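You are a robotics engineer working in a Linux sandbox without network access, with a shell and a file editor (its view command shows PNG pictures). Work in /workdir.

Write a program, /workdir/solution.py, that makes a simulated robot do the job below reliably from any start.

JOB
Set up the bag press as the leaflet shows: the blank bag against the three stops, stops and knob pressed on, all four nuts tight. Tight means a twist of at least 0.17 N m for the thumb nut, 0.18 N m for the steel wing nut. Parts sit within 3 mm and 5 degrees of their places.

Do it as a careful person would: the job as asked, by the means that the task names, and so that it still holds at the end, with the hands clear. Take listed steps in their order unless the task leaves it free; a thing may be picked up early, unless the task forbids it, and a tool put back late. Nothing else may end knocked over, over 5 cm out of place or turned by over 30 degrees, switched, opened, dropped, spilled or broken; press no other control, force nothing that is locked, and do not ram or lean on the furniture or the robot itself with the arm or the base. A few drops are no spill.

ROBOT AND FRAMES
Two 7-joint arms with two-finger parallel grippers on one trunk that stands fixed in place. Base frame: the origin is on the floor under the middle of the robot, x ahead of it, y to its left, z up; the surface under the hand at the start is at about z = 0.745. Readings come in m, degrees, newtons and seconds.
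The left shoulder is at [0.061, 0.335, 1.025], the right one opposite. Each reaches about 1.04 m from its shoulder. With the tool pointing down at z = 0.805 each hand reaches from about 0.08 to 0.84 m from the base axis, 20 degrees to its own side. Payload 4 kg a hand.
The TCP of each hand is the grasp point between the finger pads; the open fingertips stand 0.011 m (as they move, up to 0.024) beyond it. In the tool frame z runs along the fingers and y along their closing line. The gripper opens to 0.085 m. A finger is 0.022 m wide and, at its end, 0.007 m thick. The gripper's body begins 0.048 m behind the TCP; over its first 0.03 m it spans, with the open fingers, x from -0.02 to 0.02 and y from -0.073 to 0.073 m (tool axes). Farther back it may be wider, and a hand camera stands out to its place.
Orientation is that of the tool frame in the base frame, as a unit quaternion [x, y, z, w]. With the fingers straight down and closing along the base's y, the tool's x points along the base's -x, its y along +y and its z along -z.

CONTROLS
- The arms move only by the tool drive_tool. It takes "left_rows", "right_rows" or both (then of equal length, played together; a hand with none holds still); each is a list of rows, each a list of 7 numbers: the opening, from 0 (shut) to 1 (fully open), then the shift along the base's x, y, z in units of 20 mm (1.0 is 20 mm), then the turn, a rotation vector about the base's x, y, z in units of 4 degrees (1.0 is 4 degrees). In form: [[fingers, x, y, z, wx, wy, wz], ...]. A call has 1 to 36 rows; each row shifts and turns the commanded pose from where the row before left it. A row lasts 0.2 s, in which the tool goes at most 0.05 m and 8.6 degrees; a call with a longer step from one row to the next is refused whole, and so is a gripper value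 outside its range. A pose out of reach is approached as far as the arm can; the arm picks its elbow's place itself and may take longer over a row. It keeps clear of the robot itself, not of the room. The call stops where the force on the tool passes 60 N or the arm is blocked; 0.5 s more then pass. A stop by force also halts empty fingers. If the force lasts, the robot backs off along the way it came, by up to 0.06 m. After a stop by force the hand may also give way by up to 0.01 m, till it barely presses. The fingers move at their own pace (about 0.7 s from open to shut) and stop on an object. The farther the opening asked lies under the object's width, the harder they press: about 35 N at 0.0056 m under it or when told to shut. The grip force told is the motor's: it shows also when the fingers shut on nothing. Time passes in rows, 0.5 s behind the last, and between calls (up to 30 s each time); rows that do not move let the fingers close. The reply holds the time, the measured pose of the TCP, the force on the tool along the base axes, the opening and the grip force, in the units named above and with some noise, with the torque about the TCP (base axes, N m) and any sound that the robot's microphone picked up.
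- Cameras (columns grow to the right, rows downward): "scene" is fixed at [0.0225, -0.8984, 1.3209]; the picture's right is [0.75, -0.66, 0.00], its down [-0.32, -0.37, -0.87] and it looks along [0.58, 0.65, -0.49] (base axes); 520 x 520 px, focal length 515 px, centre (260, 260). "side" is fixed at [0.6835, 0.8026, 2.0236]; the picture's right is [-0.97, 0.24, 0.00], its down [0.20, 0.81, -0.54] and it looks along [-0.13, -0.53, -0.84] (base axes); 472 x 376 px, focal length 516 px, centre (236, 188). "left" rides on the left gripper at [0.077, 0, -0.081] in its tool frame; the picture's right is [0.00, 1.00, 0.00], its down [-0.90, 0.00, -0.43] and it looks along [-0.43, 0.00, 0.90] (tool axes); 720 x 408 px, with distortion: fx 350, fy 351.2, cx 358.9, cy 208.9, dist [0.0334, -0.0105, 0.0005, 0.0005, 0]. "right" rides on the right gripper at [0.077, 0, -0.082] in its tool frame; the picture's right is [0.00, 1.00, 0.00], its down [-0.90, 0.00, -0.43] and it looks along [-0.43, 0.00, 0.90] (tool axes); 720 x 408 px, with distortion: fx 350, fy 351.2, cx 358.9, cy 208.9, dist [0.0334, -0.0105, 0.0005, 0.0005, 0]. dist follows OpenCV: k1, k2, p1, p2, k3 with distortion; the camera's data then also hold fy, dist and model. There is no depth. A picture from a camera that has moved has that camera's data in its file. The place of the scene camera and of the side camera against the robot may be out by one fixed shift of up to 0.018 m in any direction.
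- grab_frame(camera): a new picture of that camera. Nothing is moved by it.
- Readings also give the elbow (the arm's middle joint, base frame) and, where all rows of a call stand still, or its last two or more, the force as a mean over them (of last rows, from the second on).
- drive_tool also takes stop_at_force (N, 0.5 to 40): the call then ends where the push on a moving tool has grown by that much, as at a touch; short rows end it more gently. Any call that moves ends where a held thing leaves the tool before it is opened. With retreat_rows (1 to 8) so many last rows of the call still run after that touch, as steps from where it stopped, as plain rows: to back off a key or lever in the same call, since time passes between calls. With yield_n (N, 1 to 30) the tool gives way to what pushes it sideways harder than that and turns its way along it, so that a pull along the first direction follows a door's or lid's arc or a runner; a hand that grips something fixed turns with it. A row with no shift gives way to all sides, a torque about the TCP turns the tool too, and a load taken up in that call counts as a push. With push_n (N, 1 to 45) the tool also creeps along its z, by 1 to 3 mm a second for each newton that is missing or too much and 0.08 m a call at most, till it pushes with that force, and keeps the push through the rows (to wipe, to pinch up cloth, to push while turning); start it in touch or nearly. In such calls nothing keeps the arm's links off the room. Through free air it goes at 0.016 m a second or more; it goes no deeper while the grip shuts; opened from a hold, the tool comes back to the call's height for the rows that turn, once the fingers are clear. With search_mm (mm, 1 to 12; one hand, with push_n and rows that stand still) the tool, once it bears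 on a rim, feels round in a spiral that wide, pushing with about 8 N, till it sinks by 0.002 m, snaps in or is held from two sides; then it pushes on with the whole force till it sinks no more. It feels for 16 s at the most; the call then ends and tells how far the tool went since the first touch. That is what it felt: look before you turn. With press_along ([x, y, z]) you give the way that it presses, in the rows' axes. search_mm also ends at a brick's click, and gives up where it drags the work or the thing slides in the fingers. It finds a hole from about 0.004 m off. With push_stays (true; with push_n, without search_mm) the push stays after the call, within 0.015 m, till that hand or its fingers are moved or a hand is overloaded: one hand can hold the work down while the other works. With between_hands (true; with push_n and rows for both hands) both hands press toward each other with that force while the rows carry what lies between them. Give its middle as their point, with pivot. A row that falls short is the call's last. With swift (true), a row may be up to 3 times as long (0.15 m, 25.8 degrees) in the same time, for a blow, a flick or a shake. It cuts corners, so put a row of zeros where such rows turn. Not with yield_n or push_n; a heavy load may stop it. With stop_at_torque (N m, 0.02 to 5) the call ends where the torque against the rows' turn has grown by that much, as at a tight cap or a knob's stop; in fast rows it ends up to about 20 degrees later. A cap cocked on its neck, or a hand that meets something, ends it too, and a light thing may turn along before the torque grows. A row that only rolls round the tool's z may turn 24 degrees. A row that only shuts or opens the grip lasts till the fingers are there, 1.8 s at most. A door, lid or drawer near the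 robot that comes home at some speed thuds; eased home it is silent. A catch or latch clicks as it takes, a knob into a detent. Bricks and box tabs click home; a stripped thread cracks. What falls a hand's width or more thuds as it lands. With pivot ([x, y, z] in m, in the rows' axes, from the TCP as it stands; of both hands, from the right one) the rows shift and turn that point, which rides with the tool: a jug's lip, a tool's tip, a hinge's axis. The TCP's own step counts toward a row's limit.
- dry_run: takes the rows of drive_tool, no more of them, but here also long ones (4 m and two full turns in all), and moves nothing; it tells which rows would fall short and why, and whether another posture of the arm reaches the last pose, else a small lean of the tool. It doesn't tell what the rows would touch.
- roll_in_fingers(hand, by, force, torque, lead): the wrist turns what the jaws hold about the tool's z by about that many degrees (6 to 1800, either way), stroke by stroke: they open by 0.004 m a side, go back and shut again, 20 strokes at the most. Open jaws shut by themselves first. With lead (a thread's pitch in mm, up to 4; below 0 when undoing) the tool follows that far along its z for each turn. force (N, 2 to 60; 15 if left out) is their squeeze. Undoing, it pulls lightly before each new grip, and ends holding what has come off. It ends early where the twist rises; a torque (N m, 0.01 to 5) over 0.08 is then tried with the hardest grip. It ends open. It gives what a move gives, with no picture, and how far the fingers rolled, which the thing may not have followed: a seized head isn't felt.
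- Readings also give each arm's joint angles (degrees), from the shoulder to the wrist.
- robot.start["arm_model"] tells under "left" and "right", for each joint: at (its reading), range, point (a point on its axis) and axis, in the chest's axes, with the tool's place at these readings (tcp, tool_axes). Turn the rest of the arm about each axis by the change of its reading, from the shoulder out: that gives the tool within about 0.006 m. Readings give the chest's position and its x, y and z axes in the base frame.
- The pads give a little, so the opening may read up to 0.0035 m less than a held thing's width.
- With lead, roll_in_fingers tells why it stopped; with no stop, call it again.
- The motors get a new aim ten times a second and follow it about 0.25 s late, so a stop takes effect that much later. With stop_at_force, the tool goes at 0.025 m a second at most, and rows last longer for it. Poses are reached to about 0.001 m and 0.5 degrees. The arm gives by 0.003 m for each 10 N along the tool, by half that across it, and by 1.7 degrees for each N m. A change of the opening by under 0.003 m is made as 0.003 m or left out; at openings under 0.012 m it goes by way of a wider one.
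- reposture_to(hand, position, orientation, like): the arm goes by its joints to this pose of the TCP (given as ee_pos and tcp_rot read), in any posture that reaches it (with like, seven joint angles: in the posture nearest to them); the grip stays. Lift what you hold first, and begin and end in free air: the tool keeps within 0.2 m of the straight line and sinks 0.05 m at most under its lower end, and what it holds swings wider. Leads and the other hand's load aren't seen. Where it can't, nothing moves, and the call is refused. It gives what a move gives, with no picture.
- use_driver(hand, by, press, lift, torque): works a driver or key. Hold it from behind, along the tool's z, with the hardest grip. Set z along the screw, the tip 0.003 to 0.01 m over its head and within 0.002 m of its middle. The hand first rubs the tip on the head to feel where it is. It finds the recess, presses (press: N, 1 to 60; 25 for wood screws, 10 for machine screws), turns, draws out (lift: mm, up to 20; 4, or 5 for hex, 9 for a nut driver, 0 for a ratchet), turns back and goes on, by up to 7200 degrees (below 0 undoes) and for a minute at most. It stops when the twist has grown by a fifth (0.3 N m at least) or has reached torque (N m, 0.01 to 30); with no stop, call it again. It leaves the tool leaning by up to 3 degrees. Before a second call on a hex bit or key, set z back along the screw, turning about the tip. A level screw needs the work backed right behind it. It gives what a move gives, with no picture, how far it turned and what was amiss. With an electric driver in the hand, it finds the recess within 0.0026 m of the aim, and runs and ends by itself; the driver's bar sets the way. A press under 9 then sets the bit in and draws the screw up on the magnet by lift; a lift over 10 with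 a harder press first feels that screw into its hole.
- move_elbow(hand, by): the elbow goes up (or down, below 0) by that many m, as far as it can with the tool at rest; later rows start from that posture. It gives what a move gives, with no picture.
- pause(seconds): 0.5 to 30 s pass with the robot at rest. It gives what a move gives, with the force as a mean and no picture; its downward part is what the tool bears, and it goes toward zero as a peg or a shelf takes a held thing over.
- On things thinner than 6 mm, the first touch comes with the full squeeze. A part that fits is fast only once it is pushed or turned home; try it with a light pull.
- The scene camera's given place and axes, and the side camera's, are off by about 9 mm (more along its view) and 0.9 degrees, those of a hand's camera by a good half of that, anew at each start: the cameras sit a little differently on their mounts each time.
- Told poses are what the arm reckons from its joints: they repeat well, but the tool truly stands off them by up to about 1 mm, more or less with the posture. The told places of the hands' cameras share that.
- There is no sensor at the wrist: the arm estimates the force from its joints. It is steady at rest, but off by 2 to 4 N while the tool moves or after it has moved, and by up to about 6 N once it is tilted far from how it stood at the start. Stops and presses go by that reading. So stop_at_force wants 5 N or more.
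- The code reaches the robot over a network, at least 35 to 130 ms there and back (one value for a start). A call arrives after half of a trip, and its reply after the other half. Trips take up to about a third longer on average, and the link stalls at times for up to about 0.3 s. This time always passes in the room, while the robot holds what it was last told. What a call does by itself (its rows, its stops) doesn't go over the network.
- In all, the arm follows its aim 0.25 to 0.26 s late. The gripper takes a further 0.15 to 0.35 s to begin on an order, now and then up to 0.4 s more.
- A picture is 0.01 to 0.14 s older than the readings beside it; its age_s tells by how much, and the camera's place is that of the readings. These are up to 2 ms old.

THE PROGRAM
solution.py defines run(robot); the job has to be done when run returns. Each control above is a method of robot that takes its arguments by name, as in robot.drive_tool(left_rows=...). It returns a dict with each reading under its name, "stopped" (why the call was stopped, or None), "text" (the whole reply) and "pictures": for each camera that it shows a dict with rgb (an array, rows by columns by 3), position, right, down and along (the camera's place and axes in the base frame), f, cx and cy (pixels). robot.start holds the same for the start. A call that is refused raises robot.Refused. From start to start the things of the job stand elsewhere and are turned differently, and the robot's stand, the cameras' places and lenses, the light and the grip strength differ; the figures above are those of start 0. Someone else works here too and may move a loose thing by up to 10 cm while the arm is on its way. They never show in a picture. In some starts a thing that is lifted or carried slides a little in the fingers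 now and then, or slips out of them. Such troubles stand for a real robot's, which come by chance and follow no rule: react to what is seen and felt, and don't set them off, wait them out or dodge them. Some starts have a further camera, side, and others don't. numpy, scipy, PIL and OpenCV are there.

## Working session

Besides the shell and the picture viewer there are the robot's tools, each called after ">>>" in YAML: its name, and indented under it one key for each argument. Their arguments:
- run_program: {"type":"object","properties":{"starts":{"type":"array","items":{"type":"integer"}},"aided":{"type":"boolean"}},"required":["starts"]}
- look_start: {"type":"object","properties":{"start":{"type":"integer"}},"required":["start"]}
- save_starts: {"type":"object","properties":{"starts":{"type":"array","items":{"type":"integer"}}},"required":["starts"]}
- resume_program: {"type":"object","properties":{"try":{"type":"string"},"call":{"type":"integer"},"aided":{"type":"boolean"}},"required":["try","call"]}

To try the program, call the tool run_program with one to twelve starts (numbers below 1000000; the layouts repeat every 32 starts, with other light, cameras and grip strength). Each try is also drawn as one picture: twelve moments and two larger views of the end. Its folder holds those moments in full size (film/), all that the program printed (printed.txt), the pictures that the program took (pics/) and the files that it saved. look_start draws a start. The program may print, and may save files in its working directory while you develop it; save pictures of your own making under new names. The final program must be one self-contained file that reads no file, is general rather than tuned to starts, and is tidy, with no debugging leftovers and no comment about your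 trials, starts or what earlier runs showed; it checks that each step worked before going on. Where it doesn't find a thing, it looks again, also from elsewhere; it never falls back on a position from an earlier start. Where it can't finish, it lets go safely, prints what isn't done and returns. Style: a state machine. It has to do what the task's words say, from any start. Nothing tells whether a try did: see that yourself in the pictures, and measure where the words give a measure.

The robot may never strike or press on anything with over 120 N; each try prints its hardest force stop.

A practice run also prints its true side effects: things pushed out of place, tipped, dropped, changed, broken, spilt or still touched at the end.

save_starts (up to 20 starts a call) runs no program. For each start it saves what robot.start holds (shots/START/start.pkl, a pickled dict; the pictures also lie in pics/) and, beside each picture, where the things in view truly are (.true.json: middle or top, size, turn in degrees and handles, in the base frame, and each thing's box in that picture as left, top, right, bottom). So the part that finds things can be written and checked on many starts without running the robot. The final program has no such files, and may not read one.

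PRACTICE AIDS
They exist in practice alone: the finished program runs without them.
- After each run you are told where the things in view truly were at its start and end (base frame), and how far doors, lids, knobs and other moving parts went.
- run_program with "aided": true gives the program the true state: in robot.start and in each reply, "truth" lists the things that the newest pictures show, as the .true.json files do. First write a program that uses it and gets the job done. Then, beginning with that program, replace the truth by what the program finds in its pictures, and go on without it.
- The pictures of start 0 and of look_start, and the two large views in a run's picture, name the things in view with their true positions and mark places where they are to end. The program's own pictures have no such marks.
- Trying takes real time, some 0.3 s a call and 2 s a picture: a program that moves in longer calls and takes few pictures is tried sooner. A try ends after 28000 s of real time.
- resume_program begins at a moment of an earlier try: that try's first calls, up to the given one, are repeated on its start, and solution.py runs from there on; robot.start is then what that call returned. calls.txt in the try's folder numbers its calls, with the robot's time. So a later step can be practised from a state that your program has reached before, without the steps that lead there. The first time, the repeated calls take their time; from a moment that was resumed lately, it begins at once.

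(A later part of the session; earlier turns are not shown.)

>>> run_program:
  starts: [334,335,336,337,338,339,340]

```text
start 334: the program ran to its end; ended at 2637 s after 1281 calls; force stops 0; side effects: none; picture: runs/055_start334/film.png
truly, at the start (base frame, m): screen rest middle [0.694, -0.135, 0.765], turned -109.0 degrees; screen rest middle [0.799, -0.348, 0.765], turned -81.0 degrees; hinge block middle [0.756, -0.133, 0.764], turned -12.0 degrees; hinge block middle [0.757, -0.409, 0.762], turned -57.0 degrees; hinge bar middle [0.738, 0.382, 0.776], turned -90.0 degrees; hinge keeper middle [0.603, -0.202, 0.758], turned 16.0 degrees; hinge keeper middle [0.887, -0.268, 0.758], turned 26.0 degrees; flat paper bag middle [0.804, 0.39, 0.815], turned -90.0 degrees; small printing screen middle [0.571, 0.399, 0.768], turned 1.0 degrees; clamp jaw middle [0.629, -0.282, 0.759], turned -90.0 degrees; clamp jaw middle [0.629, -0.344, 0.759], turned -90.0 degrees; small squeegee middle [0.797, -0.24, 0.789], turned -90.0 degrees; register stop middle [0.51, -0.145, 0.763], turned -90.0 degrees; register stop middle [0.473, -0.179, 0.763], turned 8.0 degrees; register stop middle [0.519, -0.285, 0.763], turned -128.0 degrees; thumb nut middle [0.599, -0.12, 0.762], turned 30.0 degrees
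truly, at the end (base frame, m): screen rest middle [0.552, 0.152, 0.783], turned -90.0 degrees; screen rest middle [0.55, -0.014, 0.783], turned -90.0 degrees; hinge block middle [0.766, 0.186, 0.782], turned -92.0 degrees; hinge block middle [0.765, -0.05, 0.782], turned -90.0 degrees; hinge bar middle [0.74, 0.07, 0.794], turned -91.0 degrees; hinge keeper middle [0.766, 0.186, 0.797], turned -92.0 degrees; hinge keeper middle [0.764, -0.051, 0.797], turned -89.0 degrees; flat paper bag middle [0.645, 0.05, 0.773], turned -90.0 degrees; small printing screen middle [0.646, 0.071, 0.789], turned -91.0 degrees; clamp jaw middle [0.744, 0.124, 0.795], turned -91.0 degrees; clamp jaw middle [0.743, 0.014, 0.795], turned -90.0 degrees; small squeegee middle [0.509, 0.071, 0.807], turned -90.0 degrees; register stop middle [0.649, 0.203, 0.781], turned -25.0 degrees; register stop middle [0.579, 0.191, 0.781], turned 141.0 degrees; register stop middle [0.577, -0.053, 0.781], turned -127.0 degrees; thumb nut middle [0.77, 0.186, 0.81], turned 73.0 degrees
stop: it slipped out of the fingers
stop: it has been moved
screen: it slipped out of the fingers
wing nut: the wings lie across the fingers
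The bag press is set up.
left 0 t 2637 real 4067 calls 1281

start 335: the program ran to its end; ended at 2875 s after 1162 calls; force stops 0; side effects: none; picture: runs/055_start335/film.png
truly, at the start (base frame, m): screen rest middle [0.652, -0.207, 0.765], turned -95.0 degrees; screen rest middle [0.693, -0.427, 0.765], turned -154.0 degrees; hinge block middle [0.696, -0.279, 0.764], turned -106.0 degrees; hinge block middle [0.763, -0.456, 0.764], turned 171.0 degrees; hinge bar middle [0.88, 0.336, 0.776], turned 96.0 degrees; hinge keeper middle [0.762, -0.231, 0.758], turned -155.0 degrees; hinge keeper middle [0.525, -0.505, 0.757], turned -62.0 degrees; flat paper bag middle [0.804, 0.29, 0.815], turned -90.0 degrees; small printing screen middle [0.595, 0.282, 0.768], turned -90.0 degrees; clamp jaw middle [0.629, -0.382, 0.759], turned -90.0 degrees; clamp jaw middle [0.629, -0.444, 0.759], turned -90.0 degrees; small squeegee middle [0.833, -0.444, 0.787], turned -72.0 degrees; register stop middle [0.514, -0.227, 0.763], turned -163.0 degrees; register stop middle [0.485, -0.279, 0.763], turned 83.0 degrees; register stop middle [0.536, -0.354, 0.763], turned -179.0 degrees; thumb nut middle [0.578, -0.225, 0.762], turned -69.0 degrees
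truly, at the end (base frame, m): screen rest middle [0.464, 0.026, 0.783], turned -72.0 degrees; screen rest middle [0.517, -0.131, 0.783], turned -72.0 degrees; hinge block middle [0.657, 0.127, 0.782], turned -72.0 degrees; hinge block middle [0.732, -0.096, 0.782], turned -71.0 degrees; hinge bar middle [0.67, 0.008, 0.794], turned -71.0 degrees; hinge keeper middle [0.657, 0.128, 0.797], turned -71.0 degrees; hinge keeper middle [0.732, -0.096, 0.797], turned -72.0 degrees; flat paper bag middle [0.587, -0.042, 0.773], turned -71.0 degrees; small printing screen middle [0.582, -0.02, 0.789], turned -72.0 degrees; clamp jaw middle [0.657, 0.062, 0.795], turned -72.0 degrees; clamp jaw middle [0.692, -0.042, 0.795], turned -73.0 degrees; small squeegee middle [0.833, -0.444, 0.787], turned -72.0 degrees; register stop middle [0.555, -0.16, 0.781], turned -18.0 degrees; register stop middle [0.54, 0.106, 0.781], turned 88.0 degrees; register stop middle [0.478, 0.072, 0.781], turned -87.0 degrees; thumb nut middle [0.66, 0.129, 0.81], turned -9.0 degrees
stop: it slipped out of the fingers
wing nut: it does not sit at its place
wing nut: it slipped out of the fingers
wing nut: it is not where it was seen
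wing nut: it has been moved
wing nut: the fingers did not shut on it
wing nut: it does not go down
wing nut: it does not go down
wing nut: it slipped out of the fingers
Not done: wing nut, wing nut, knob, squeegee
left 4 t 2875 real 4308 calls 1162

start 336: the program ran to its end; ended at 1472 s after 753 calls; force stops 0; side effects: none; picture: runs/055_start336/film.png
truly, at the start (base frame, m): screen rest middle [0.71, -0.352, 0.765], turned 91.0 degrees; screen rest middle [0.79, -0.399, 0.765], turned 140.0 degrees; hinge block middle [0.696, -0.192, 0.764], turned -23.0 degrees; hinge block middle [0.64, -0.275, 0.764], turned 138.0 degrees; hinge bar middle [0.738, 0.332, 0.776], turned -90.0 degrees; hinge keeper middle [0.867, -0.355, 0.758], turned 147.0 degrees; hinge keeper middle [0.897, -0.274, 0.758], turned 93.0 degrees; flat paper bag middle [0.804, 0.34, 0.815], turned -90.0 degrees; small printing screen middle [0.578, 0.357, 0.768], turned -68.0 degrees; clamp jaw middle [0.629, -0.332, 0.759], turned -90.0 degrees; clamp jaw middle [0.629, -0.394, 0.759], turned -90.0 degrees; small squeegee middle [0.775, -0.228, 0.787], turned -127.0 degrees; register stop middle [0.51, -0.195, 0.763], turned -90.0 degrees; register stop middle [0.507, -0.236, 0.763], turned 95.0 degrees; register stop middle [0.51, -0.293, 0.763], turned 121.0 degrees; thumb nut middle [0.567, -0.21, 0.762], turned 24.0 degrees
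truly, at the end (base frame, m): screen rest middle [0.546, 0.094, 0.783], turned -91.0 degrees; screen rest middle [0.549, -0.072, 0.783], turned -90.0 degrees; hinge block middle [0.76, 0.133, 0.782], turned -89.0 degrees; hinge block middle [0.764, -0.103, 0.782], turned -86.0 degrees; hinge bar middle [0.736, 0.013, 0.794], turned -89.0 degrees; hinge keeper middle [0.764, -0.104, 0.797], turned -86.0 degrees; hinge keeper middle [0.759, 0.133, 0.797], turned -88.0 degrees; flat paper bag middle [0.803, 0.341, 0.815], turned -90.0 degrees; small printing screen middle [0.578, 0.358, 0.768], turned -68.0 degrees; clamp jaw middle [0.629, -0.331, 0.759], turned -91.0 degrees; clamp jaw middle [0.629, -0.393, 0.759], turned -91.0 degrees; small squeegee middle [0.774, -0.225, 0.787], turned -127.0 degrees; register stop middle [0.641, 0.148, 0.781], turned -101.0 degrees; register stop middle [0.572, 0.134, 0.781], turned 80.0 degrees; register stop middle [0.576, -0.11, 0.781], turned -174.0 degrees; thumb nut middle [0.763, 0.133, 0.81], turned 63.0 degrees
keeper: it found no way there; nothing moved
keeper: it found no way there; nothing moved
keeper: it found no way there; nothing moved
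thumb nut: it does not sit at its place
thumb nut: it does not go down
thumb nut: it does not go down
thumb nut: it does not go down
thumb nut: it does not go down
thumb nut: it does not go down
thumb nut: it does not go down
thumb nut: it does not go down
Not done: thumb nut, thumb nut, bag, screen, jaw, jaw, wing nut, wing nut, knob, squeegee
left 10 t 1472 real 2302 calls 750

start 337: the program ran to its end; ended at 1950 s after 987 calls; force stops 0; side effects: none; picture: runs/055_start337/film.png
truly, at the start (base frame, m): screen rest middle [0.622, -0.241, 0.765], turned -107.0 degrees; screen rest middle [0.402, -0.062, 0.762], turned -173.0 degrees; hinge block middle [0.418, -0.377, 0.764], turned -132.0 degrees; hinge block middle [0.59, -0.448, 0.764], turned 149.0 degrees; hinge bar middle [0.688, 0.332, 0.776], turned -90.0 degrees; hinge keeper middle [0.803, -0.369, 0.758], turned -47.0 degrees; hinge keeper middle [0.726, -0.416, 0.758], turned 162.0 degrees; flat paper bag middle [0.754, 0.34, 0.815], turned -90.0 degrees; small printing screen middle [0.545, 0.332, 0.768], turned -90.0 degrees; clamp jaw middle [0.579, -0.332, 0.759], turned -90.0 degrees; clamp jaw middle [0.579, -0.394, 0.759], turned -90.0 degrees; small squeegee middle [0.702, -0.218, 0.787], turned 54.0 degrees; register stop middle [0.432, -0.224, 0.763], turned 76.0 degrees; register stop middle [0.444, -0.259, 0.763], turned -13.0 degrees; register stop middle [0.443, -0.304, 0.763], turned -127.0 degrees; thumb nut middle [0.497, -0.192, 0.762], turned -149.0 degrees
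truly, at the end (base frame, m): screen rest middle [0.501, 0.103, 0.783], turned -90.0 degrees; screen rest middle [0.5, -0.063, 0.783], turned -90.0 degrees; hinge block middle [0.715, 0.138, 0.782], turned -93.0 degrees; hinge block middle [0.715, -0.099, 0.782], turned -90.0 degrees; hinge bar middle [0.689, 0.02, 0.794], turned -90.0 degrees; hinge keeper middle [0.715, 0.138, 0.797], turned -93.0 degrees; hinge keeper middle [0.715, -0.099, 0.797], turned -89.0 degrees; flat paper bag middle [0.594, 0.001, 0.773], turned -90.0 degrees; small printing screen middle [0.596, 0.021, 0.789], turned -90.0 degrees; clamp jaw middle [0.693, 0.075, 0.795], turned -90.0 degrees; clamp jaw middle [0.693, -0.035, 0.795], turned -91.0 degrees; small squeegee middle [0.458, 0.022, 0.807], turned 90.0 degrees; register stop middle [0.598, 0.155, 0.781], turned -171.0 degrees; register stop middle [0.528, 0.142, 0.781], turned -16.0 degrees; register stop middle [0.528, -0.102, 0.781], turned -68.0 degrees; thumb nut middle [0.719, 0.138, 0.81], turned -43.0 degrees
screen: it does not sit at its place
screen: it slipped out of the fingers
The bag press is set up.
left 0 t 1950 real 2943 calls 987

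start 338: the program ran to its end; ended at 1824 s after 923 calls; force stops 1, the hardest at 60 N; side effects: none; picture: runs/055_start338/film.png
truly, at the start (base frame, m): screen rest middle [0.69, -0.341, 0.765], turned -119.0 degrees; screen rest middle [0.412, -0.413, 0.765], turned 108.0 degrees; hinge block middle [0.702, -0.421, 0.764], turned 1.0 degrees; hinge block middle [0.65, -0.418, 0.764], turned 16.0 degrees; hinge bar middle [0.688, 0.232, 0.776], turned -90.0 degrees; hinge keeper middle [0.416, -0.318, 0.758], turned 2.0 degrees; hinge keeper middle [0.692, -0.52, 0.758], turned -58.0 degrees; flat paper bag middle [0.754, 0.24, 0.815], turned -90.0 degrees; small printing screen middle [0.514, 0.185, 0.768], turned 89.0 degrees; clamp jaw middle [0.579, -0.432, 0.759], turned -90.0 degrees; clamp jaw middle [0.579, -0.494, 0.759], turned -90.0 degrees; small squeegee middle [0.792, -0.48, 0.787], turned 175.0 degrees; register stop middle [0.46, -0.295, 0.763], turned -90.0 degrees; register stop middle [0.454, -0.333, 0.763], turned -96.0 degrees; register stop middle [0.464, -0.448, 0.763], turned 132.0 degrees; thumb nut middle [0.517, -0.295, 0.762], turned -90.0 degrees
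truly, at the end (base frame, m): screen rest middle [0.501, 0.003, 0.783], turned -90.0 degrees; screen rest middle [0.501, -0.163, 0.783], turned -90.0 degrees; hinge block middle [0.715, 0.038, 0.782], turned -91.0 degrees; hinge block middle [0.715, -0.198, 0.782], turned -90.0 degrees; hinge bar middle [0.689, -0.08, 0.794], turned -90.0 degrees; hinge keeper middle [0.715, 0.038, 0.797], turned -90.0 degrees; hinge keeper middle [0.715, -0.199, 0.797], turned -90.0 degrees; flat paper bag middle [0.594, -0.099, 0.773], turned -90.0 degrees; small printing screen middle [0.596, -0.08, 0.789], turned -90.0 degrees; clamp jaw middle [0.693, -0.026, 0.795], turned -90.0 degrees; clamp jaw middle [0.693, -0.136, 0.795], turned -90.0 degrees; small squeegee middle [0.458, -0.08, 0.807], turned -90.0 degrees; register stop middle [0.597, 0.055, 0.781], turned -37.0 degrees; register stop middle [0.527, 0.042, 0.781], turned -88.0 degrees; register stop middle [0.527, -0.202, 0.781], turned -131.0 degrees; thumb nut middle [0.718, 0.038, 0.81], turned -28.0 degrees
squeegee: it slipped out of the fingers
The bag press is set up.
left 0 t 1824 real 2862 calls 923

start 339: the program ran to its end; ended at 1710 s after 866 calls; force stops 0; side effects: none; picture: runs/055_start339/film.png
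truly, at the start (base frame, m): screen rest middle [0.609, -0.178, 0.765], turned -97.0 degrees; screen rest middle [0.434, -0.447, 0.765], turned 152.0 degrees; hinge block middle [0.535, -0.243, 0.764], turned 161.0 degrees; hinge block middle [0.299, -0.074, 0.76], turned -177.0 degrees; hinge bar middle [0.588, 0.332, 0.776], turned -90.0 degrees; hinge keeper middle [0.739, -0.29, 0.758], turned -68.0 degrees; hinge keeper middle [0.591, -0.374, 0.758], turned -130.0 degrees; flat paper bag middle [0.654, 0.34, 0.815], turned -90.0 degrees; small printing screen middle [0.445, 0.332, 0.768], turned -90.0 degrees; clamp jaw middle [0.479, -0.332, 0.759], turned -90.0 degrees; clamp jaw middle [0.479, -0.394, 0.759], turned -90.0 degrees; small squeegee middle [0.663, -0.418, 0.787], turned 67.0 degrees; register stop middle [0.351, -0.225, 0.763], turned -94.0 degrees; register stop middle [0.336, -0.285, 0.763], turned 173.0 degrees; register stop middle [0.339, -0.344, 0.763], turned 108.0 degrees; thumb nut middle [0.417, -0.195, 0.762], turned -90.0 degrees
truly, at the end (base frame, m): screen rest middle [0.401, 0.103, 0.783], turned -90.0 degrees; screen rest middle [0.401, -0.063, 0.783], turned -90.0 degrees; hinge block middle [0.616, 0.139, 0.782], turned -93.0 degrees; hinge block middle [0.615, -0.098, 0.782], turned -90.0 degrees; hinge bar middle [0.589, 0.021, 0.794], turned -90.0 degrees; hinge keeper middle [0.616, 0.138, 0.797], turned -90.0 degrees; hinge keeper middle [0.615, -0.098, 0.797], turned -90.0 degrees; flat paper bag middle [0.495, 0.002, 0.773], turned -90.0 degrees; small printing screen middle [0.496, 0.021, 0.789], turned -90.0 degrees; clamp jaw middle [0.594, 0.075, 0.795], turned -90.0 degrees; clamp jaw middle [0.593,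 -0.035, 0.795], turned -90.0 degrees; small squeegee middle [0.358, 0.022, 0.807], turned 90.0 degrees; register stop middle [0.498, 0.155, 0.781], turned -25.0 degrees; register stop middle [0.429, 0.143, 0.781], turned -128.0 degrees; register stop middle [0.428, -0.101, 0.781], turned 165.0 degrees; thumb nut middle [0.619, 0.138, 0.81], turned -51.0 degrees
The bag press is set up.
left 0 t 1710 real 2738 calls 866

start 340: the program ran to its end; ended at 1641 s after 861 calls; force stops 0; side effects: none; picture: runs/055_start340/film.png
truly, at the start (base frame, m): screen rest middle [0.332, -0.391, 0.765], turned -38.0 degrees; screen rest middle [0.322, -0.166, 0.765], turned 116.0 degrees; hinge block middle [0.577, -0.203, 0.764], turned 116.0 degrees; hinge block middle [0.466, -0.109, 0.764], turned 84.0 degrees; hinge bar middle [0.588, 0.382, 0.776], turned -90.0 degrees; hinge keeper middle [0.65, -0.361, 0.758], turned -54.0 degrees; hinge keeper middle [0.564, -0.135, 0.758], turned -111.0 degrees; flat paper bag middle [0.654, 0.39, 0.815], turned -90.0 degrees; small printing screen middle [0.404, 0.448, 0.768], turned -97.0 degrees; clamp jaw middle [0.479, -0.282, 0.759], turned -90.0 degrees; clamp jaw middle [0.479, -0.344, 0.759], turned -90.0 degrees; small squeegee middle [0.742, -0.243, 0.787], turned 26.0 degrees; register stop middle [0.364, -0.119, 0.763], turned 134.0 degrees; register stop middle [0.372, -0.231, 0.763], turned 61.0 degrees; register stop middle [0.323, -0.269, 0.763], turned -140.0 degrees; thumb nut middle [0.406, -0.121, 0.762], turned -12.0 degrees
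truly, at the end (base frame, m): screen rest middle [0.4, -0.013, 0.783], turned -90.0 degrees; screen rest middle [0.401, 0.154, 0.783], turned -90.0 degrees; hinge block middle [0.615, -0.048, 0.782], turned -90.0 degrees; hinge block middle [0.615, 0.188, 0.782], turned -91.0 degrees; hinge bar middle [0.589, 0.07, 0.794], turned -90.0 degrees; hinge keeper middle [0.615, -0.049, 0.797], turned -90.0 degrees; hinge keeper middle [0.616, 0.188, 0.797], turned -90.0 degrees; flat paper bag middle [0.494, 0.051, 0.773], turned -90.0 degrees; small printing screen middle [0.495, 0.071, 0.789], turned -90.0 degrees; clamp jaw middle [0.593, 0.126, 0.795], turned -90.0 degrees; clamp jaw middle [0.593, 0.015, 0.795], turned -90.0 degrees; small squeegee middle [0.358, 0.071, 0.807], turned 90.0 degrees; register stop middle [0.497, 0.205, 0.781], turned -174.0 degrees; register stop middle [0.428, 0.192, 0.781], turned 132.0 degrees; register stop middle [0.427, -0.052, 0.781], turned 16.0 degrees; thumb nut middle [0.618, 0.188, 0.81], turned -49.0 degrees
The bag press is set up.
left 0 t 1642 real 2573 calls 861
```

```bash
cd /workdir; grep -n "" runs/055_start336/log.txt | sed -n '/keeper/,$p' | cut -c1-230 | tail -150
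```

```text
435:inspect thumb nut #575 t1198 v64 left
436:   inspect thumb nut ([-0.229 0.303 0.93] [0.556 -0.267 0.754] -7.5 0 1.334)
437:plan thumb nut #579 t1205 v65 left
438:   transfer left final 1.686 w 23.4 pick [0.553 -0.263 0.783] -52.5 [-11.9 -9.1 0] put [0.759 0.13 0.831] 31.1 [7.7 -12.8 0]
439:grasp thumb nut #579 t1205 v65 left
440:   pregrasp [-0.102 -0.059 0] [0 -0 -0.015] (81.2 100.2) 0.787
441:   gripped 0.022 0.023 [-0.232 0.355 0.024]
442:carry thumb nut #585 t1214 v66 left
443:   held ([-0.901 -0.006 -0] [-0 0.001 -0]) ([-0.783 -0.006 -0.181] [-0 0.06 -0]) (0.76 0.761)
444:   base [0.6 0.315 0] 0.999
445:seat thumb nut #587 t1218 v68 left
446:   seat [-0.03 -0.706 15.8] [-0.117 -0.066 0.162] [-0.7 -0.1 1] stopped in row 6 (left hand): the force on the too
447:   seat [-0.13 -0.806 15.8] [-0.117 -0.066 0.162] [-0.5 -0.5 1] stopped in row 4 (left hand): the force on the too
448:   seat [-0.23 -0.806 15.8] [-0.117 -0.066 0.162] [-0.6 -0.2 1.2] stopped in row 4 (left hand): the force on the too
449:   seat [-0.33 -0.906 15.8] [-0.117 -0.066 0.162] [-0.4 -0.3 1] stopped in row 4 (left hand): the force on the too
450:   seat [-0.43 -0.906 15.8] [-0.117 -0.066 0.162] [-0.1 -0.2 0.9] stopped in row 4 (left hand): the force on the too
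451:   TROUBLE it does not go down
452:recover thumb nut #594 t1228 v68 left
453:set_down thumb nut #595 t1230 v68 left
454:   set down [0.214 1.314 -0.333] None
455:choose thumb nut #599 t1239 v68 left
456:track_plate thumb nut #599 t1239 v68 left
457:   plate [-1.073 -0.109 0] -0.02 (1.09)
458:choose thumb nut #603 t1242 v68 left
459:inspect thumb nut #603 t1242 v68 left
460:   inspect thumb nut ([-0.047 -1.185 0.337] [0.639 0.059 0.772] 2.7 0 1.303)
461:plan thumb nut #607 t1248 v69 left
462:   transfer left final 0.793 w 23.4 pick [0.637 0.061 0.801] -57.3 [-8.4 -5.4 0] put [0.759 0.132 0.831] 1.041 [0.182 -10.0 0]
463:grasp thumb nut #607 t1248 v69 left
464:   pregrasp [0.658 -0.29 0] [0 0 0.009] (89.3 100.2) 0.865
465:   gripped 0.024 0.023 [0.177 -0.11 -0.553]
466:carry thumb nut #613 t1259 v70 left
467:   held ([-1.921 -0.003 -0.001] [0 0.001 0]) ([-1.748 -0.002 -0.275] [0 -0.169 0]) (0.811 0.816)
468:   base [0.75 -0.165 0] 0.995
469:seat thumb nut #615 t1262 v72 left
470:   seat [-0.039 -0.136 15.2] [-0.092 0.242 -0.013] [-0.3 -0.5 1.5] stopped in row 6 (left hand): the force on the too
471:   seat [-0.039 -0.136 15.2] [-0.092 0.242 -0.013] [-0.5 -0.5 1.4] stopped in row 4 (left hand): the force on the too
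472:   seat [-0.139 -0.136 15.2] [-0.092 0.242 -0.013] [-0.4 -0.6 1.4] stopped in row 4 (left hand): the force on the too
473:   seat [-0.139 -0.136 15.2] [-0.092 0.242 -0.013] [-0.2 -0.5 1.7] stopped in row 4 (left hand): the force on the too
474:   seat [-0.239 -0.136 15.2] [-0.092 0.242 -0.013] [0 -0.6 1.3] stopped in row 4 (left hand): the force on the too
475:   TROUBLE it does not go down
476:recover thumb nut #622 t1272 v72 left
477:set_down thumb nut #623 t1274 v72 left
478:   set down [0.417 0.001 -0.632] None
479:choose thumb nut #627 t1280 v72 left
480:inspect thumb nut #627 t1280 v72 left
481:   inspect thumb nut ([0.651 -1.789 0.626] [0.639 0.056 0.772] -3.5 0 1.302)
482:plan thumb nut #631 t1284 v73 left
483:   transfer left final 0.793 w 23.4 pick [0.638 0.059 0.801] -63.5 [-8.9 -4.5 0] put [0.76 0.132 0.831] 1.041 [0.182 -10.0 0]
484:grasp thumb nut #631 t1284 v73 left
485:   pregrasp [-0.408 -0.069 0] [0 -0 -0.001] (89.8 102.3) 0.853
486:   gripped 0.022 0.023 [0.973 0.105 -0.104]
487:carry thumb nut #637 t1294 v74 left
488:   held ([-1.673 -0.002 -0.001] [0 0.002 0]) ([-1.681 -0.001 -0.025] [0 0.081 0]) (0.806 0.808)
489:   base [0.165 -0.15 0] 0.996
490:seat thumb nut #639 t1297 v76 left
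491:   seat [0.301 0.033 15.7] [0.274 -0.097 -0.211] [0.8 0.2 0.6] stopped in row 6 (left hand): the force on the too
492:   seat [0.301 0.033 15.7] [0.274 -0.097 -0.211] [0.9 -0.2 0.4] stopped in row 4 (left hand): the force on the too
493:   seat [0.201 0.033 15.7] [0.274 -0.097 -0.211] [0.9 -0.2 0.5] stopped in row 4 (left hand): the force on the too
494:   seat [0.301 0.033 15.7] [0.274 -0.097 -0.211] [1.4 -0.1 0.1] stopped in row 4 (left hand): the force on the too
495:   seat [0.301 0.033 15.7] [0.274 -0.097 -0.211] [1 -0.2 0.3] stopped in row 4 (left hand): the force on the too
496:   TROUBLE it does not go down
497:recover thumb nut #646 t1307 v76 left
498:set_down thumb nut #647 t1309 v76 left
499:   set down [-0.728 0.103 -0.293] None
500:choose thumb nut #651 t1317 v76 left
501:inspect thumb nut #651 t1317 v76 left
502:   inspect thumb nut ([-0.002 -1.03 0.305] [0.638 0.057 0.772] -2.0 0 1.287)
503:plan thumb nut #655 t1321 v77 left
504:   transfer left final 0.793 w 23.4 pick [0.636 0.06 0.801] -62.0 [-8.8 -4.7 0] put [0.76 0.132 0.831] 1.041 [0.182 -10.0 0]
505:grasp thumb nut #655 t1321 v77 left
506:   pregrasp [0.463 -0.624 -0] [0 0 -0] (89.9 100.2) 0.87
507:   gripped 0.024 0.023 [0.203 -0.227 -0.244]
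508:carry thumb nut #661 t1332 v78 left
509:   held ([-1.718 -0.012 -0.001] [-0 0.002 -0]) ([-1.748 -0.011 0.01] [-0.001 0.123 -0]) (0.838 0.838)
510:   base [-0.165 0.165 0] 0.996
511:seat thumb nut #663 t1334 v80 left
512:   seat [-0.559 0.263 15.6] [0.13 -0.213 0.121] [-0.2 0.5 1] stopped in row 5 (left hand): the force on the too
513:   seat [-0.659 0.363 15.5] [0.13 -0.213 0.121] [-0.5 0.5 0.8] stopped in row 4 (left hand): the force on the too
514:   seat [-0.659 0.263 15.5] [0.13 -0.213 0.121] [-0.4 0.6 1] stopped in row 4 (left hand): the force on the too
515:   seat [-0.659 0.263 15.5] [0.13 -0.213 0.121] [-0.4 0.4 0.9] stopped in row 4 (left hand): the force on the too
516:   seat [-0.759 0.263 15.5] [0.13 -0.213 0.121] [-0.1 0.2 0.7] stopped in row 4 (left hand): the force on the too
517:   TROUBLE it does not go down
518:recover thumb nut #670 t1344 v80 left
519:set_down thumb nut #671 t1346 v80 left
520:   set down [0.648 -0.436 -0.298] None
521:choose thumb nut #675 t1354 v80 left
522:track_plate thumb nut #675 t1354 v80 left
523:   plate [-0.627 0.182 0] 0.001 (1.077)
524:choose thumb nut #679 t1357 v80 left
525:inspect thumb nut #679 t1357 v80 left
526:   inspect thumb nut ([0.684 -1.48 0.301] [0.64 0.056 0.772] 176.4 0 1.32)
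527:plan thumb nut #683 t1363 v81 left
528:   transfer left final 0.793 w 23.4 pick [0.638 0.059 0.801] -63.6 [-9.0 -4.5 0] put [0.759 0.133 0.831] -14.0 [-2.4 -9.7 0]
529:grasp thumb nut #683 t1363 v81 left
530:   pregrasp [-0.372 0.105 -0] [-0 0 0.024] (87.5 100.2) 0.848
531:   gripped 0.023 0.023 [0.551 -0.154 0.221]
532:carry thumb nut #689 t1374 v82 left
533:   held ([-1.458 -0.002 -0.001] [-0 0.001 -0]) ([-1.269 -0.002 -0.25] [-0 0.036 -0]) (0.864 0.87)
534:   base [0.45 -0.45 0] 0.998
535:seat thumb nut #691 t1376 v84 left
536:   seat [0.028 -0.201 15.5] [0.087 0.164 0.012] [-0.2 -1.2 0.8] stopped in row 5 (left hand): the force on the too
537:   seat [-0.072 -0.201 15.5] [0.087 0.164 0.012] [-0.2 -1.2 0.9] stopped in row 4 (left hand): the force on the too
538:   seat [-0.072 -0.201 15.5] [0.087 0.164 0.012] [0 -1 1] stopped in row 4 (left hand): the force on the too
539:   seat [-0.172 -0.201 15.5] [0.087 0.164 0.012] [0 -0.9 0.9] stopped in row 4 (left hand): the force on the too
540:   seat [-0.272 -0.201 15.5] [0.087 0.164 0.012] [-0.2 -1.2 1.4] stopped in row 4 (left hand): the force on the too
541:   TROUBLE it does not go down
542:recover thumb nut #698 t1387 v84 left
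543:set_down thumb nut #699 t1388 v84 left
544:   set down [-0.372 0.058 -0.35] None
545:choose thumb nut #703 t1396 v84 left
546:inspect thumb nut #703 t1396 v84 left
547:   inspect thumb nut ([-0.214 -0.977 0.357] [0.638 0.057 0.772] -2.2 0 1.276)
548:plan thumb nut #707 t1401 v85 left
549:   transfer left final 0.793 w 23.4 pick [0.636 0.06 0.801] -62.2 [-8.8 -4.7 0] put [0.76 0.132 0.831] 1.042 [0.182 -10.0 0]
550:grasp thumb nut #707 t1401 v85 left
551:   pregrasp [0.461 -0.348 -0] [-0 0 0.041] (88.4 100.2) 0.857
552:   gripped 0.023 0.023 [1.119 0.651 0.022]
553:carry thumb nut #713 t1412 v86 left
554:   held ([-1.934 -0.002 -0.001] [0 0.001 0]) ([-1.806 -0.002 -0.202] [0 -0.086 0]) (0.855 0.855)
555:   base [0.6 0.015 0] 0.997
556:seat thumb nut #715 t1415 v88 left
557:   seat [0.456 -0.083 15.5] [0.015 -0.099 0.11] [0.2 -1.3 1.2] stopped in row 5 (left hand): the force on the too
558:   seat [0.456 -0.083 15.5] [0.015 -0.099 0.11] [0.4 -1.2 0.7] stopped in row 4 (left hand): the force on the too
559:   seat [0.456 -0.083 15.5] [0.015 -0.099 0.11] [0.4 -1.4 0.7] stopped in row 4 (left hand): the force on the too
560:   seat [0.356 -0.083 15.5] [0.015 -0.099 0.11] [0.3 -1.3 0.9] stopped in row 4 (left hand): the force on the too
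561:   seat [0.256 -0.083 15.5] [0.015 -0.099 0.11] [0.1 -1.1 0.9] stopped in row 4 (left hand): the force on the too
562:   TROUBLE it does not go down
563:recover thumb nut #722 t1426 v88 left
564:set_down thumb nut #723 t1428 v88 left
565:   set down [-0.473 0.186 0.262] None
566:choose thumb nut #727 t1436 v88 left
567:inspect thumb nut #727 t1436 v88 left
568:   inspect thumb nut ([0.944 -0.952 -0.258] [0.639 0.057 0.772] -3.3 0 1.317)
569:plan thumb nut #731 t1440 v89 left
570:   transfer left final 0.793 w 23.4 pick [0.638 0.06 0.801] -63.3 [-8.9 -4.5 0] put [0.76 0.132 0.831] 1.042 [0.182 -10.0 0]
571:grasp thumb nut #731 t1440 v89 left
572:   pregrasp [-0.198 -0.121 0] [0 -0 -0.016] (89.4 102.3) 0.849
573:   gripped 0.024 0.023 [0.383 0.259 -0.415]
574:carry thumb nut #737 t1451 v90 left
575:   held ([-1.902 -0.005 -0.001] [0 -0.001 0]) ([-1.799 -0.004 -0.242] [0 -0.636 0]) (0.814 0.821)
576:   base [-0.331 0.465 0] 0.998
577:seat thumb nut #739 t1454 v92 left
578:   seat [0.618 0.34 15.5] [0.004 0.017 0.224] [0 -0.7 1] stopped in row 6 (left hand): the force on the too
579:   seat [0.618 0.34 15.5] [0.004 0.017 0.224] [-0.1 -0.7 0.9] stopped in row 4 (left hand): the force on the too
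580:   seat [0.518 0.34 15.5] [0.004 0.017 0.224] [0.2 -1 0.5] stopped in row 4 (left hand): the force on the too
581:   seat [0.518 0.34 15.5] [0.004 0.017 0.224] [0.4 -0.8 0.8] stopped in row 4 (left hand): the force on the too
582:   seat [0.418 0.34 15.5] [0.004 0.017 0.224] [0.5 -1.1 0.7] stopped in row 4 (left hand): the force on the too
583:   TROUBLE it does not go down
584:give_up thumb nut #746 t1464 v92 left
```

```bash
cd /workdir && cat rv.py; cat src/c_arm.py
```

```text
"""reload a dev run: job at a checkpoint, views at calls"""
import sys,os,glob,json,pickle,re
import lib; from lib import *
from dev import montage
_KINDS={k.name:k for k in list(vars(lib).values()) if isinstance(k,Kind)}
_CLS={c.__name__:c for c in (Pose,Thing,World,Arm,Step,Transfer)}
def _unpack(o,memo):
    if isinstance(o,tuple) and o and isinstance(o[0],str) and o[0]=='@kind': return _KINDS[o[1]]
    if isinstance(o,dict) and '@cls' in o:
        if id(o) not in memo:
            x=memo[id(o)]=object.__new__(_CLS[o['@cls']]); vars(x).update({k:_unpack(v,memo) for k,v in o.items() if k!='@cls'})
            if isinstance(x,Thing): x.shape=x.kind.shape
        return memo[id(o)]
    if isinstance(o,(list,tuple)): return type(o)(_unpack(v,memo) for v in o)
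    return o
def R(run): return run if '/' in run else '/workdir/runs/'+run
def job(run,call):
    name,d=pickle.load(open(f'{R(run)}/ck_{call:04d}.pkl','rb')); memo={}
    j=object.__new__(Job); vars(j).update({k:_unpack(v,memo) for k,v in d.items()}); j.name=name
    for a in j.arms: a.easy_spot=0.75*a.shoulder+0.45*X
    vars(j).setdefault('obstacle',None)
    for t in memo.values():
        if isinstance(t,Thing) and 'base' not in vars(t): t.base=j.world.plate if t.seated or t.kind is PINS else None
    return j
def cks(run): return [int(f[-8:-4]) for f in sorted(glob.glob(R(run)+'/ck_*.pkl'))]
import functools
@functools.cache
def _map(run):
    calls=[int(l.split()[0]) for l in open(R(run)+'/calls.txt') if 'grab_frame' in l]
    fs=sorted(glob.glob(R(run)+'/pics/*.png'),key=lambda f:int(os.path.basename(f).split('_')[0]))
    fs=[f for f in fs if not os.path.basename(f).startswith('000_')]
    return dict(zip(calls[len(calls)-len(fs):],fs))
def pics(run,lo=0,hi=10**6):
    return [(n,f[:-4].split('_')[-1]) for n,f in _map(run).items() if lo<n<=hi and f[:-4].split('_')[-1] in('left','right')]
def picture(run,n,cam):
    f=_map(run)[n][:-4]; p=json.load(open(f+'.json')); p['rgb']=cv2.imread(f+'.png')[:,:,::-1].copy(); return p
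def view(j,run,n,cam,opening=None):
    a=[a for a in j.arms if a.side==cam][0]; return a.view(picture(run,n,cam),opening)
def states(run):
    out=[]
    for l in open(R(run)+'/log.txt'):
        m=re.match(r'(\w+) (.*?) ?#(\d+) t(\d+) v(\d+)',l)
        if m: out.append((m[1],m[2],int(m[3])))
    return out
def draw(view,pairs,s=400,pad=12,gain=1.0,dots=True):
    uv=view.project(pairs[0][1](pairs[0][0].corners)); lo=np.maximum(uv.min(0)-pad,0).astype(int); hi=np.minimum(uv.max(0)+pad,view.size).astype(int)
    if (hi<=lo+2).any(): return np.zeros((10,10,3),np.uint8)
    if s>20: s=s/max(hi-lo)
    im=cv2.resize(cv2.convertScaleAbs(view.rgb[lo[1]:hi[1],lo[0]:hi[0],::-1],alpha=gain),None,fx=s,fy=s,interpolation=cv2.INTER_CUBIC)
    for (sh,po),c in zip(pairs*dots,[(255,0,255),(0,255,255),(0,0,255)]*9):
        for p in shown_edges(view,sh,po)[2]: cv2.circle(im,tuple(np.round(((p-lo+0.5)*s-0.5)*8).astype(int)),8,c,-1,cv2.LINE_AA,3)
    return im
def save(ims,cols,scale=1): montage(ims,cols,'/workdir/tmp/a.png',scale)
np.set_printoptions(precision=2,suppress=True,linewidth=200)
def tune(build,th,insts,passes=3,fixed=(),rng=(1.2,0.6,0.3)):
    """insts: (views,pose,slack,axes)"""
    th=dict(th)
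    for it in range(passes):
        sh=build(**th)
        insts=[(V,fit(V,sh,p,sl,(6,4,3,2,2) if it==0 else (3,2,2),ax),sl,ax) for V,p,sl,ax in insts]
        for k in th:
            if k in fixed: continue
            ds=np.linspace(-1,1,7)*rng[min(it,len(rng)-1)]; sc=[]
            for d in ds:
                s=build(**{**th,k:th[k]+d}); sc.append(sum(edge_score(V,s,p) for V,p,_,_ in insts))
            th[k]=round(th[k]+ds[np.argmax(sc)],2)
        print({k:float(v) for k,v in th.items()},round(max(sc)/len(insts),3))
    return build(**th),insts
def instances(runs,kindname,which=('carry','inspect','check')):
    out=[]
    for run in runs:
        S=states(run); C=cks(run)
        for i,(st,kind,n) in enumerate(S[:-1]):
            if kind!=kindname or st not in which or n>3000: continue
            if st=='carry':
                j=job(run,n); v=view(j,run,*pics(run,n)[0]); out.append(([v],v.hand@j.thing.in_hand,(1.5,.3,1.5,.3,1,.3),v.hand.R))
            elif st=='check':
                j=job(run,n); V=[view(j,run,*p,0.085) for p in pics(run,n,S[i+1][2])]
                if V: out.append((j.world.dress(V,j.thing),j.thing.pose,(3,3,2,.5,.5,3),np.eye(3)))
            elif S[i+1][0]=='plan':
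                c=[x for x in S[i:i+4] if x[0]=='carry']
                if c:
                    j=job(run,c[0][2]); V=[view(j,run,*p,0.085) for p in pics(run,n,S[i+1][2])]
                    out.append((j.world.dress(V,j.thing),j.thing.pose,(3,3,2,.5,.5,3),np.eye(3)))
    return out


# ---------------------------------------------------------------- the arms

def tool_rotation(yaw, lean=(0, 0, 0)):
    """The tool pointing down with its camera toward the yaw, then leant by a level rotation vector."""
    return Rotation.from_rotvec(lean, degrees=True).as_matrix() @ turn(Z, yaw) @ DOWN


def yaw_and_lean(R):
    lean = unit(np.cross(-Z, R[:, 2])) * angle_between(-Z, R[:, 2])
    return heading(Rotation.from_rotvec(lean, degrees=True).inv().apply(R[:, 0])), lean


def distance(a, b):
    """One figure for how far two poses lie apart: a degree counts as a millimetre."""
    return np.linalg.norm(a.p - b.p) + np.linalg.norm(rotation_vector(a.R @ b.R.T)) * MM


class Arm:
    """One arm with its gripper and its camera."""

    def __init__(self, robot, side):
        self.robot, self.side = robot, side
        self.outward = -Y if side == "right" else Y
        self.shoulder = SHOULDER * (1, self.outward[1], 1)
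        self.easy_spot = 0.75 * self.shoulder + 0.45 * X
        self.news = ""
        self.read(robot.start)
        self.aim, self.yaw = self.pose, yaw_and_lean(self.pose.R)[0]
        self.asked_opening = self.opening
        self.told_camera = self.pose.inv @ View(robot.start["pictures"][side]).told
        self.mount, self.grey = Pose(), np.ones(3)
        self.missed = []

    def read(self, reply):
        def value(name):
            return np.array(reply[f"{self.side}_{name}"], float)

        self.reply = reply
        self.news += reply.get("text") or ""
        self.pose = Pose(value("ee_pos"), Rotation.from_quat(value("tcp_rot")).as_matrix())
        self.opening, self.force, self.torque = float(value("opening")), value("contact_force"), value("ft_torque")
        self.elbow = value("elbow")

    def posture(self, p, R):
        """With the elbow upright: the wrist's distance from the shoulder, and its twist, bend and winding."""
        def signed(a, b, about):
            return np.degrees(np.arctan2((np.cross(a, b) * about).sum(-1), (a * b).sum(-1)))

        along = R[..., 2]
        reach = p - WRIST_BEHIND * along - self.shoulder
        span = np.linalg.norm(reach, axis=-1, keepdims=True)
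        elbow_axis = unit(np.cross(Z, reach))
        cosine = np.clip((span ** 2 + FOREARM ** 2 - UPPER_ARM ** 2) / (2 * span * FOREARM), -1, 1)
        forearm = (cosine * reach - np.sqrt(1 - cosine ** 2) * np.cross(reach, elbow_axis)) / span
        hinge = unit(np.cross(forearm, along))
        return span[..., 0], signed(elbow_axis, hinge, forearm), signed(forearm, along, hinge), signed(hinge, -R[..., 1], -along)

    def strain(self, p, R):
        """How awkward these poses are for the arm: 0 where it is at ease, infinite out of its reach."""
        span, twist, bend, wind = self.posture(p, R)
        strain = (ramp(span, 0.7, 0.726) + ramp(span, 0.3, 0.255) + 2 * ramp(bend, 22, 8) + ramp(bend, 100, 112)
                  + ramp(np.abs(twist), 60, 115) + 0.3 * ramp(np.abs(wind), 90, 155) + 2 * ramp(np.abs(wind), 155, 180))
        for pose in self.missed:
            strain = strain + 8 * (np.linalg.norm(p - pose.p, axis=-1) < 0.06) * ((R * pose.R).sum((-2, -1)) > 2.7)
        apart = np.linalg.norm((p - WRIST_BEHIND * R[..., 2] - self.shoulder * (1, -1, 1))[..., :2], axis=-1)
        return np.where((span > 0.255) & (span < 0.726) & (bend < 112) & (np.abs(twist) < 115) & (apart > 0.21), strain, np.inf)

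    def winding(self, pose, yaw):
        """How far the wrist is wound at this pose with this unwrapped yaw."""
        plain = yaw - heading(pose.p - WRIST_BEHIND * pose.R[:, 2] - self.shoulder)
        return plain + np.clip(wrap(self.posture(pose.p, pose.R)[3] - plain), -60, 60)

    def course(self, waypoints, pace=0.045, swing=8.0):
        """Poses from the aim through the waypoints, a row apart, each with its unwrapped yaw."""
        here, yaw = self.aim, self.yaw
        steps = []
        for there in waypoints:
            lean = yaw_and_lean(here.R)[1]
            new_yaw, new_lean = yaw_and_lean(there.R)
            new_yaw = yaw + wrap(new_yaw - yaw)
            if np.linalg.norm(there.p - here.p) > 0.1 or abs(new_yaw - yaw) > 20:
                new_yaw -= 360 * round(self.winding(there, new_yaw) / 360)
            sweep = abs(new_yaw - yaw) + np.linalg.norm(new_lean - lean)
            count = int(np.ceil(max(np.linalg.norm(there.p - here.p) / pace, sweep / swing, 1e-6)))
            for s in np.arange(1, count + 1) / count:
                part_yaw = yaw + s * (new_yaw - yaw)
                steps.append((Pose(here.p + s * (there.p - here.p), tool_rotation(part_yaw, lean + s * (new_lean - lean))), part_yaw))
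            here, yaw = there, new_yaw
        return steps

    def rows(self, poses):
        return [[float(np.clip(self.asked_opening / FULL_OPENING, 0, 1)), *((b.p - a.p) / 0.02).tolist(),
                 *(rotation_vector(b.R @ a.R.T) / 4).tolist()] for a, b in zip([self.aim] + poses, poses)]

    def drive(self, rows, **options):
        self.read(self.robot.drive_tool(**{f"{self.side}_rows": rows}, **options))
        return self.reply["stopped"]

    def take_pose_as_aim(self):
        """After a call that ended elsewhere than planned: the last joint tells which way the wrist is wound."""
        self.aim, self.yaw = self.pose, yaw_and_lean(self.pose.R)[0]
        wound = -self.outward[1] * self.reply[f"{self.side}_joint angles"][6]
        self.yaw += 360 * round((wound - self.winding(self.pose, self.yaw)) / 360)

    def move(self, *waypoints, opening=None, pace=0.045, swing=8.0, **options):
        """Goes through the waypoints; tells whether nothing stopped it.  The aim follows the robot's commanded pose."""
        if opening is not None:
            self.asked_opening = opening
        steps = self.course(waypoints, pace, swing)
        for first in range(0, len(steps), 36):
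            poses = [pose for pose, _ in steps[first:first + 36]]
            stopped = self.drive(self.rows(poses), **options)
            if stopped and "row's line" in stopped and "stop_at_force" in options:
                along = unit(poses[-1].p - ([self.aim] + poses)[-2].p)
                self.aim = poses[-1].shifted(along * (along @ (self.pose.p - poses[-1].p)))
                return False
            if stopped or "now the measured one" in self.reply["text"]:
                self.take_pose_as_aim()
                return False
            self.aim, self.yaw = steps[first + len(poses) - 1]
        log_miss(self)  #DEV
        return True

    def trim(self):
        """In free air, takes up half of what the aim and the measured pose have drifted apart."""
        half_turn = Rotation.from_rotvec(rotation_vector(self.pose.R @ self.aim.R.T) / 2, degrees=True).as_matrix()
        self.aim = Pose((self.aim.p + self.pose.p) / 2, half_turn @ self.aim.R)

    def set_opening(self, opening):
        self.asked_opening = opening
        if self.drive(self.rows([self.aim])) and "now the measured one" in self.reply["text"]:
            self.take_pose_as_aim()

    def let_go(self, opening):
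        """Opens the fingers; tells the twist about the upright that they bore till then."""
        twist = self.torque[2]
        self.set_opening(opening)
        return twist - self.torque[2]

    def feel_down(self, force):
        """Presses down, feels round in a spiral where it bears on a rim, and eases off a push that stays."""
        self.drive(self.rows([self.aim] * 2), push_n=force, search_mm=4, press_along=[0, 0, -1])
        self.take_pose_as_aim()
        if not self.reply["stopped"] and np.linalg.norm(self.force) > 5:
            self.aim = self.pose.shifted(-GIVE_PER_NEWTON * self.force)
            self.move(self.pose, pace=0.004)

    def raise_elbow(self):
        """Brings the elbow back upright if it has swung aside."""
        reach = self.pose.p - WRIST_BEHIND * self.pose.R[:, 2] - self.shoulder
        along = unit(reach)
        bulge = self.elbow - self.shoulder - along * (along @ (self.elbow - self.shoulder))
        upright = unit(Z - along * along[2]) * np.linalg.norm(bulge)
        if angle_between(bulge, upright) > 25 and upright[2] - bulge[2] > 0.012:
            self.read(self.robot.move_elbow(hand=self.side, by=float(upright[2] - bulge[2])))
            self.take_pose_as_aim()

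    def unwind(self):
        """From free air, goes by its joints to an easy posture high over the bench."""
        home = Pose(self.shoulder + (0.36, 0, 0.09), DOWN)
        self.read(self.robot.reposture_to(hand=self.side, position=home.p.tolist(), like=[0, 15, 0, 85, 0, 80, 0],
                                          orientation=Rotation.from_matrix(home.R).as_quat().tolist()))
        self.aim, self.yaw = home, 0.0

    def picture(self):
        """A picture is older than the camera's place that comes with it, so the arm is given time to come to rest."""
        time.sleep(0.3)
        return self.robot.grab_frame(camera=self.side)["pictures"][self.side]

    def view(self, picture, opening=None):
        view = View(picture, self.mount, self.grey)
        view.hand = view.told @ self.told_camera.inv
        view.blockers = [(finger_shape(round((opening or self.opening) / MM)), view.hand, 0.6 * MM)]
        return view

    def look(self):
        return self.view(self.picture())
```

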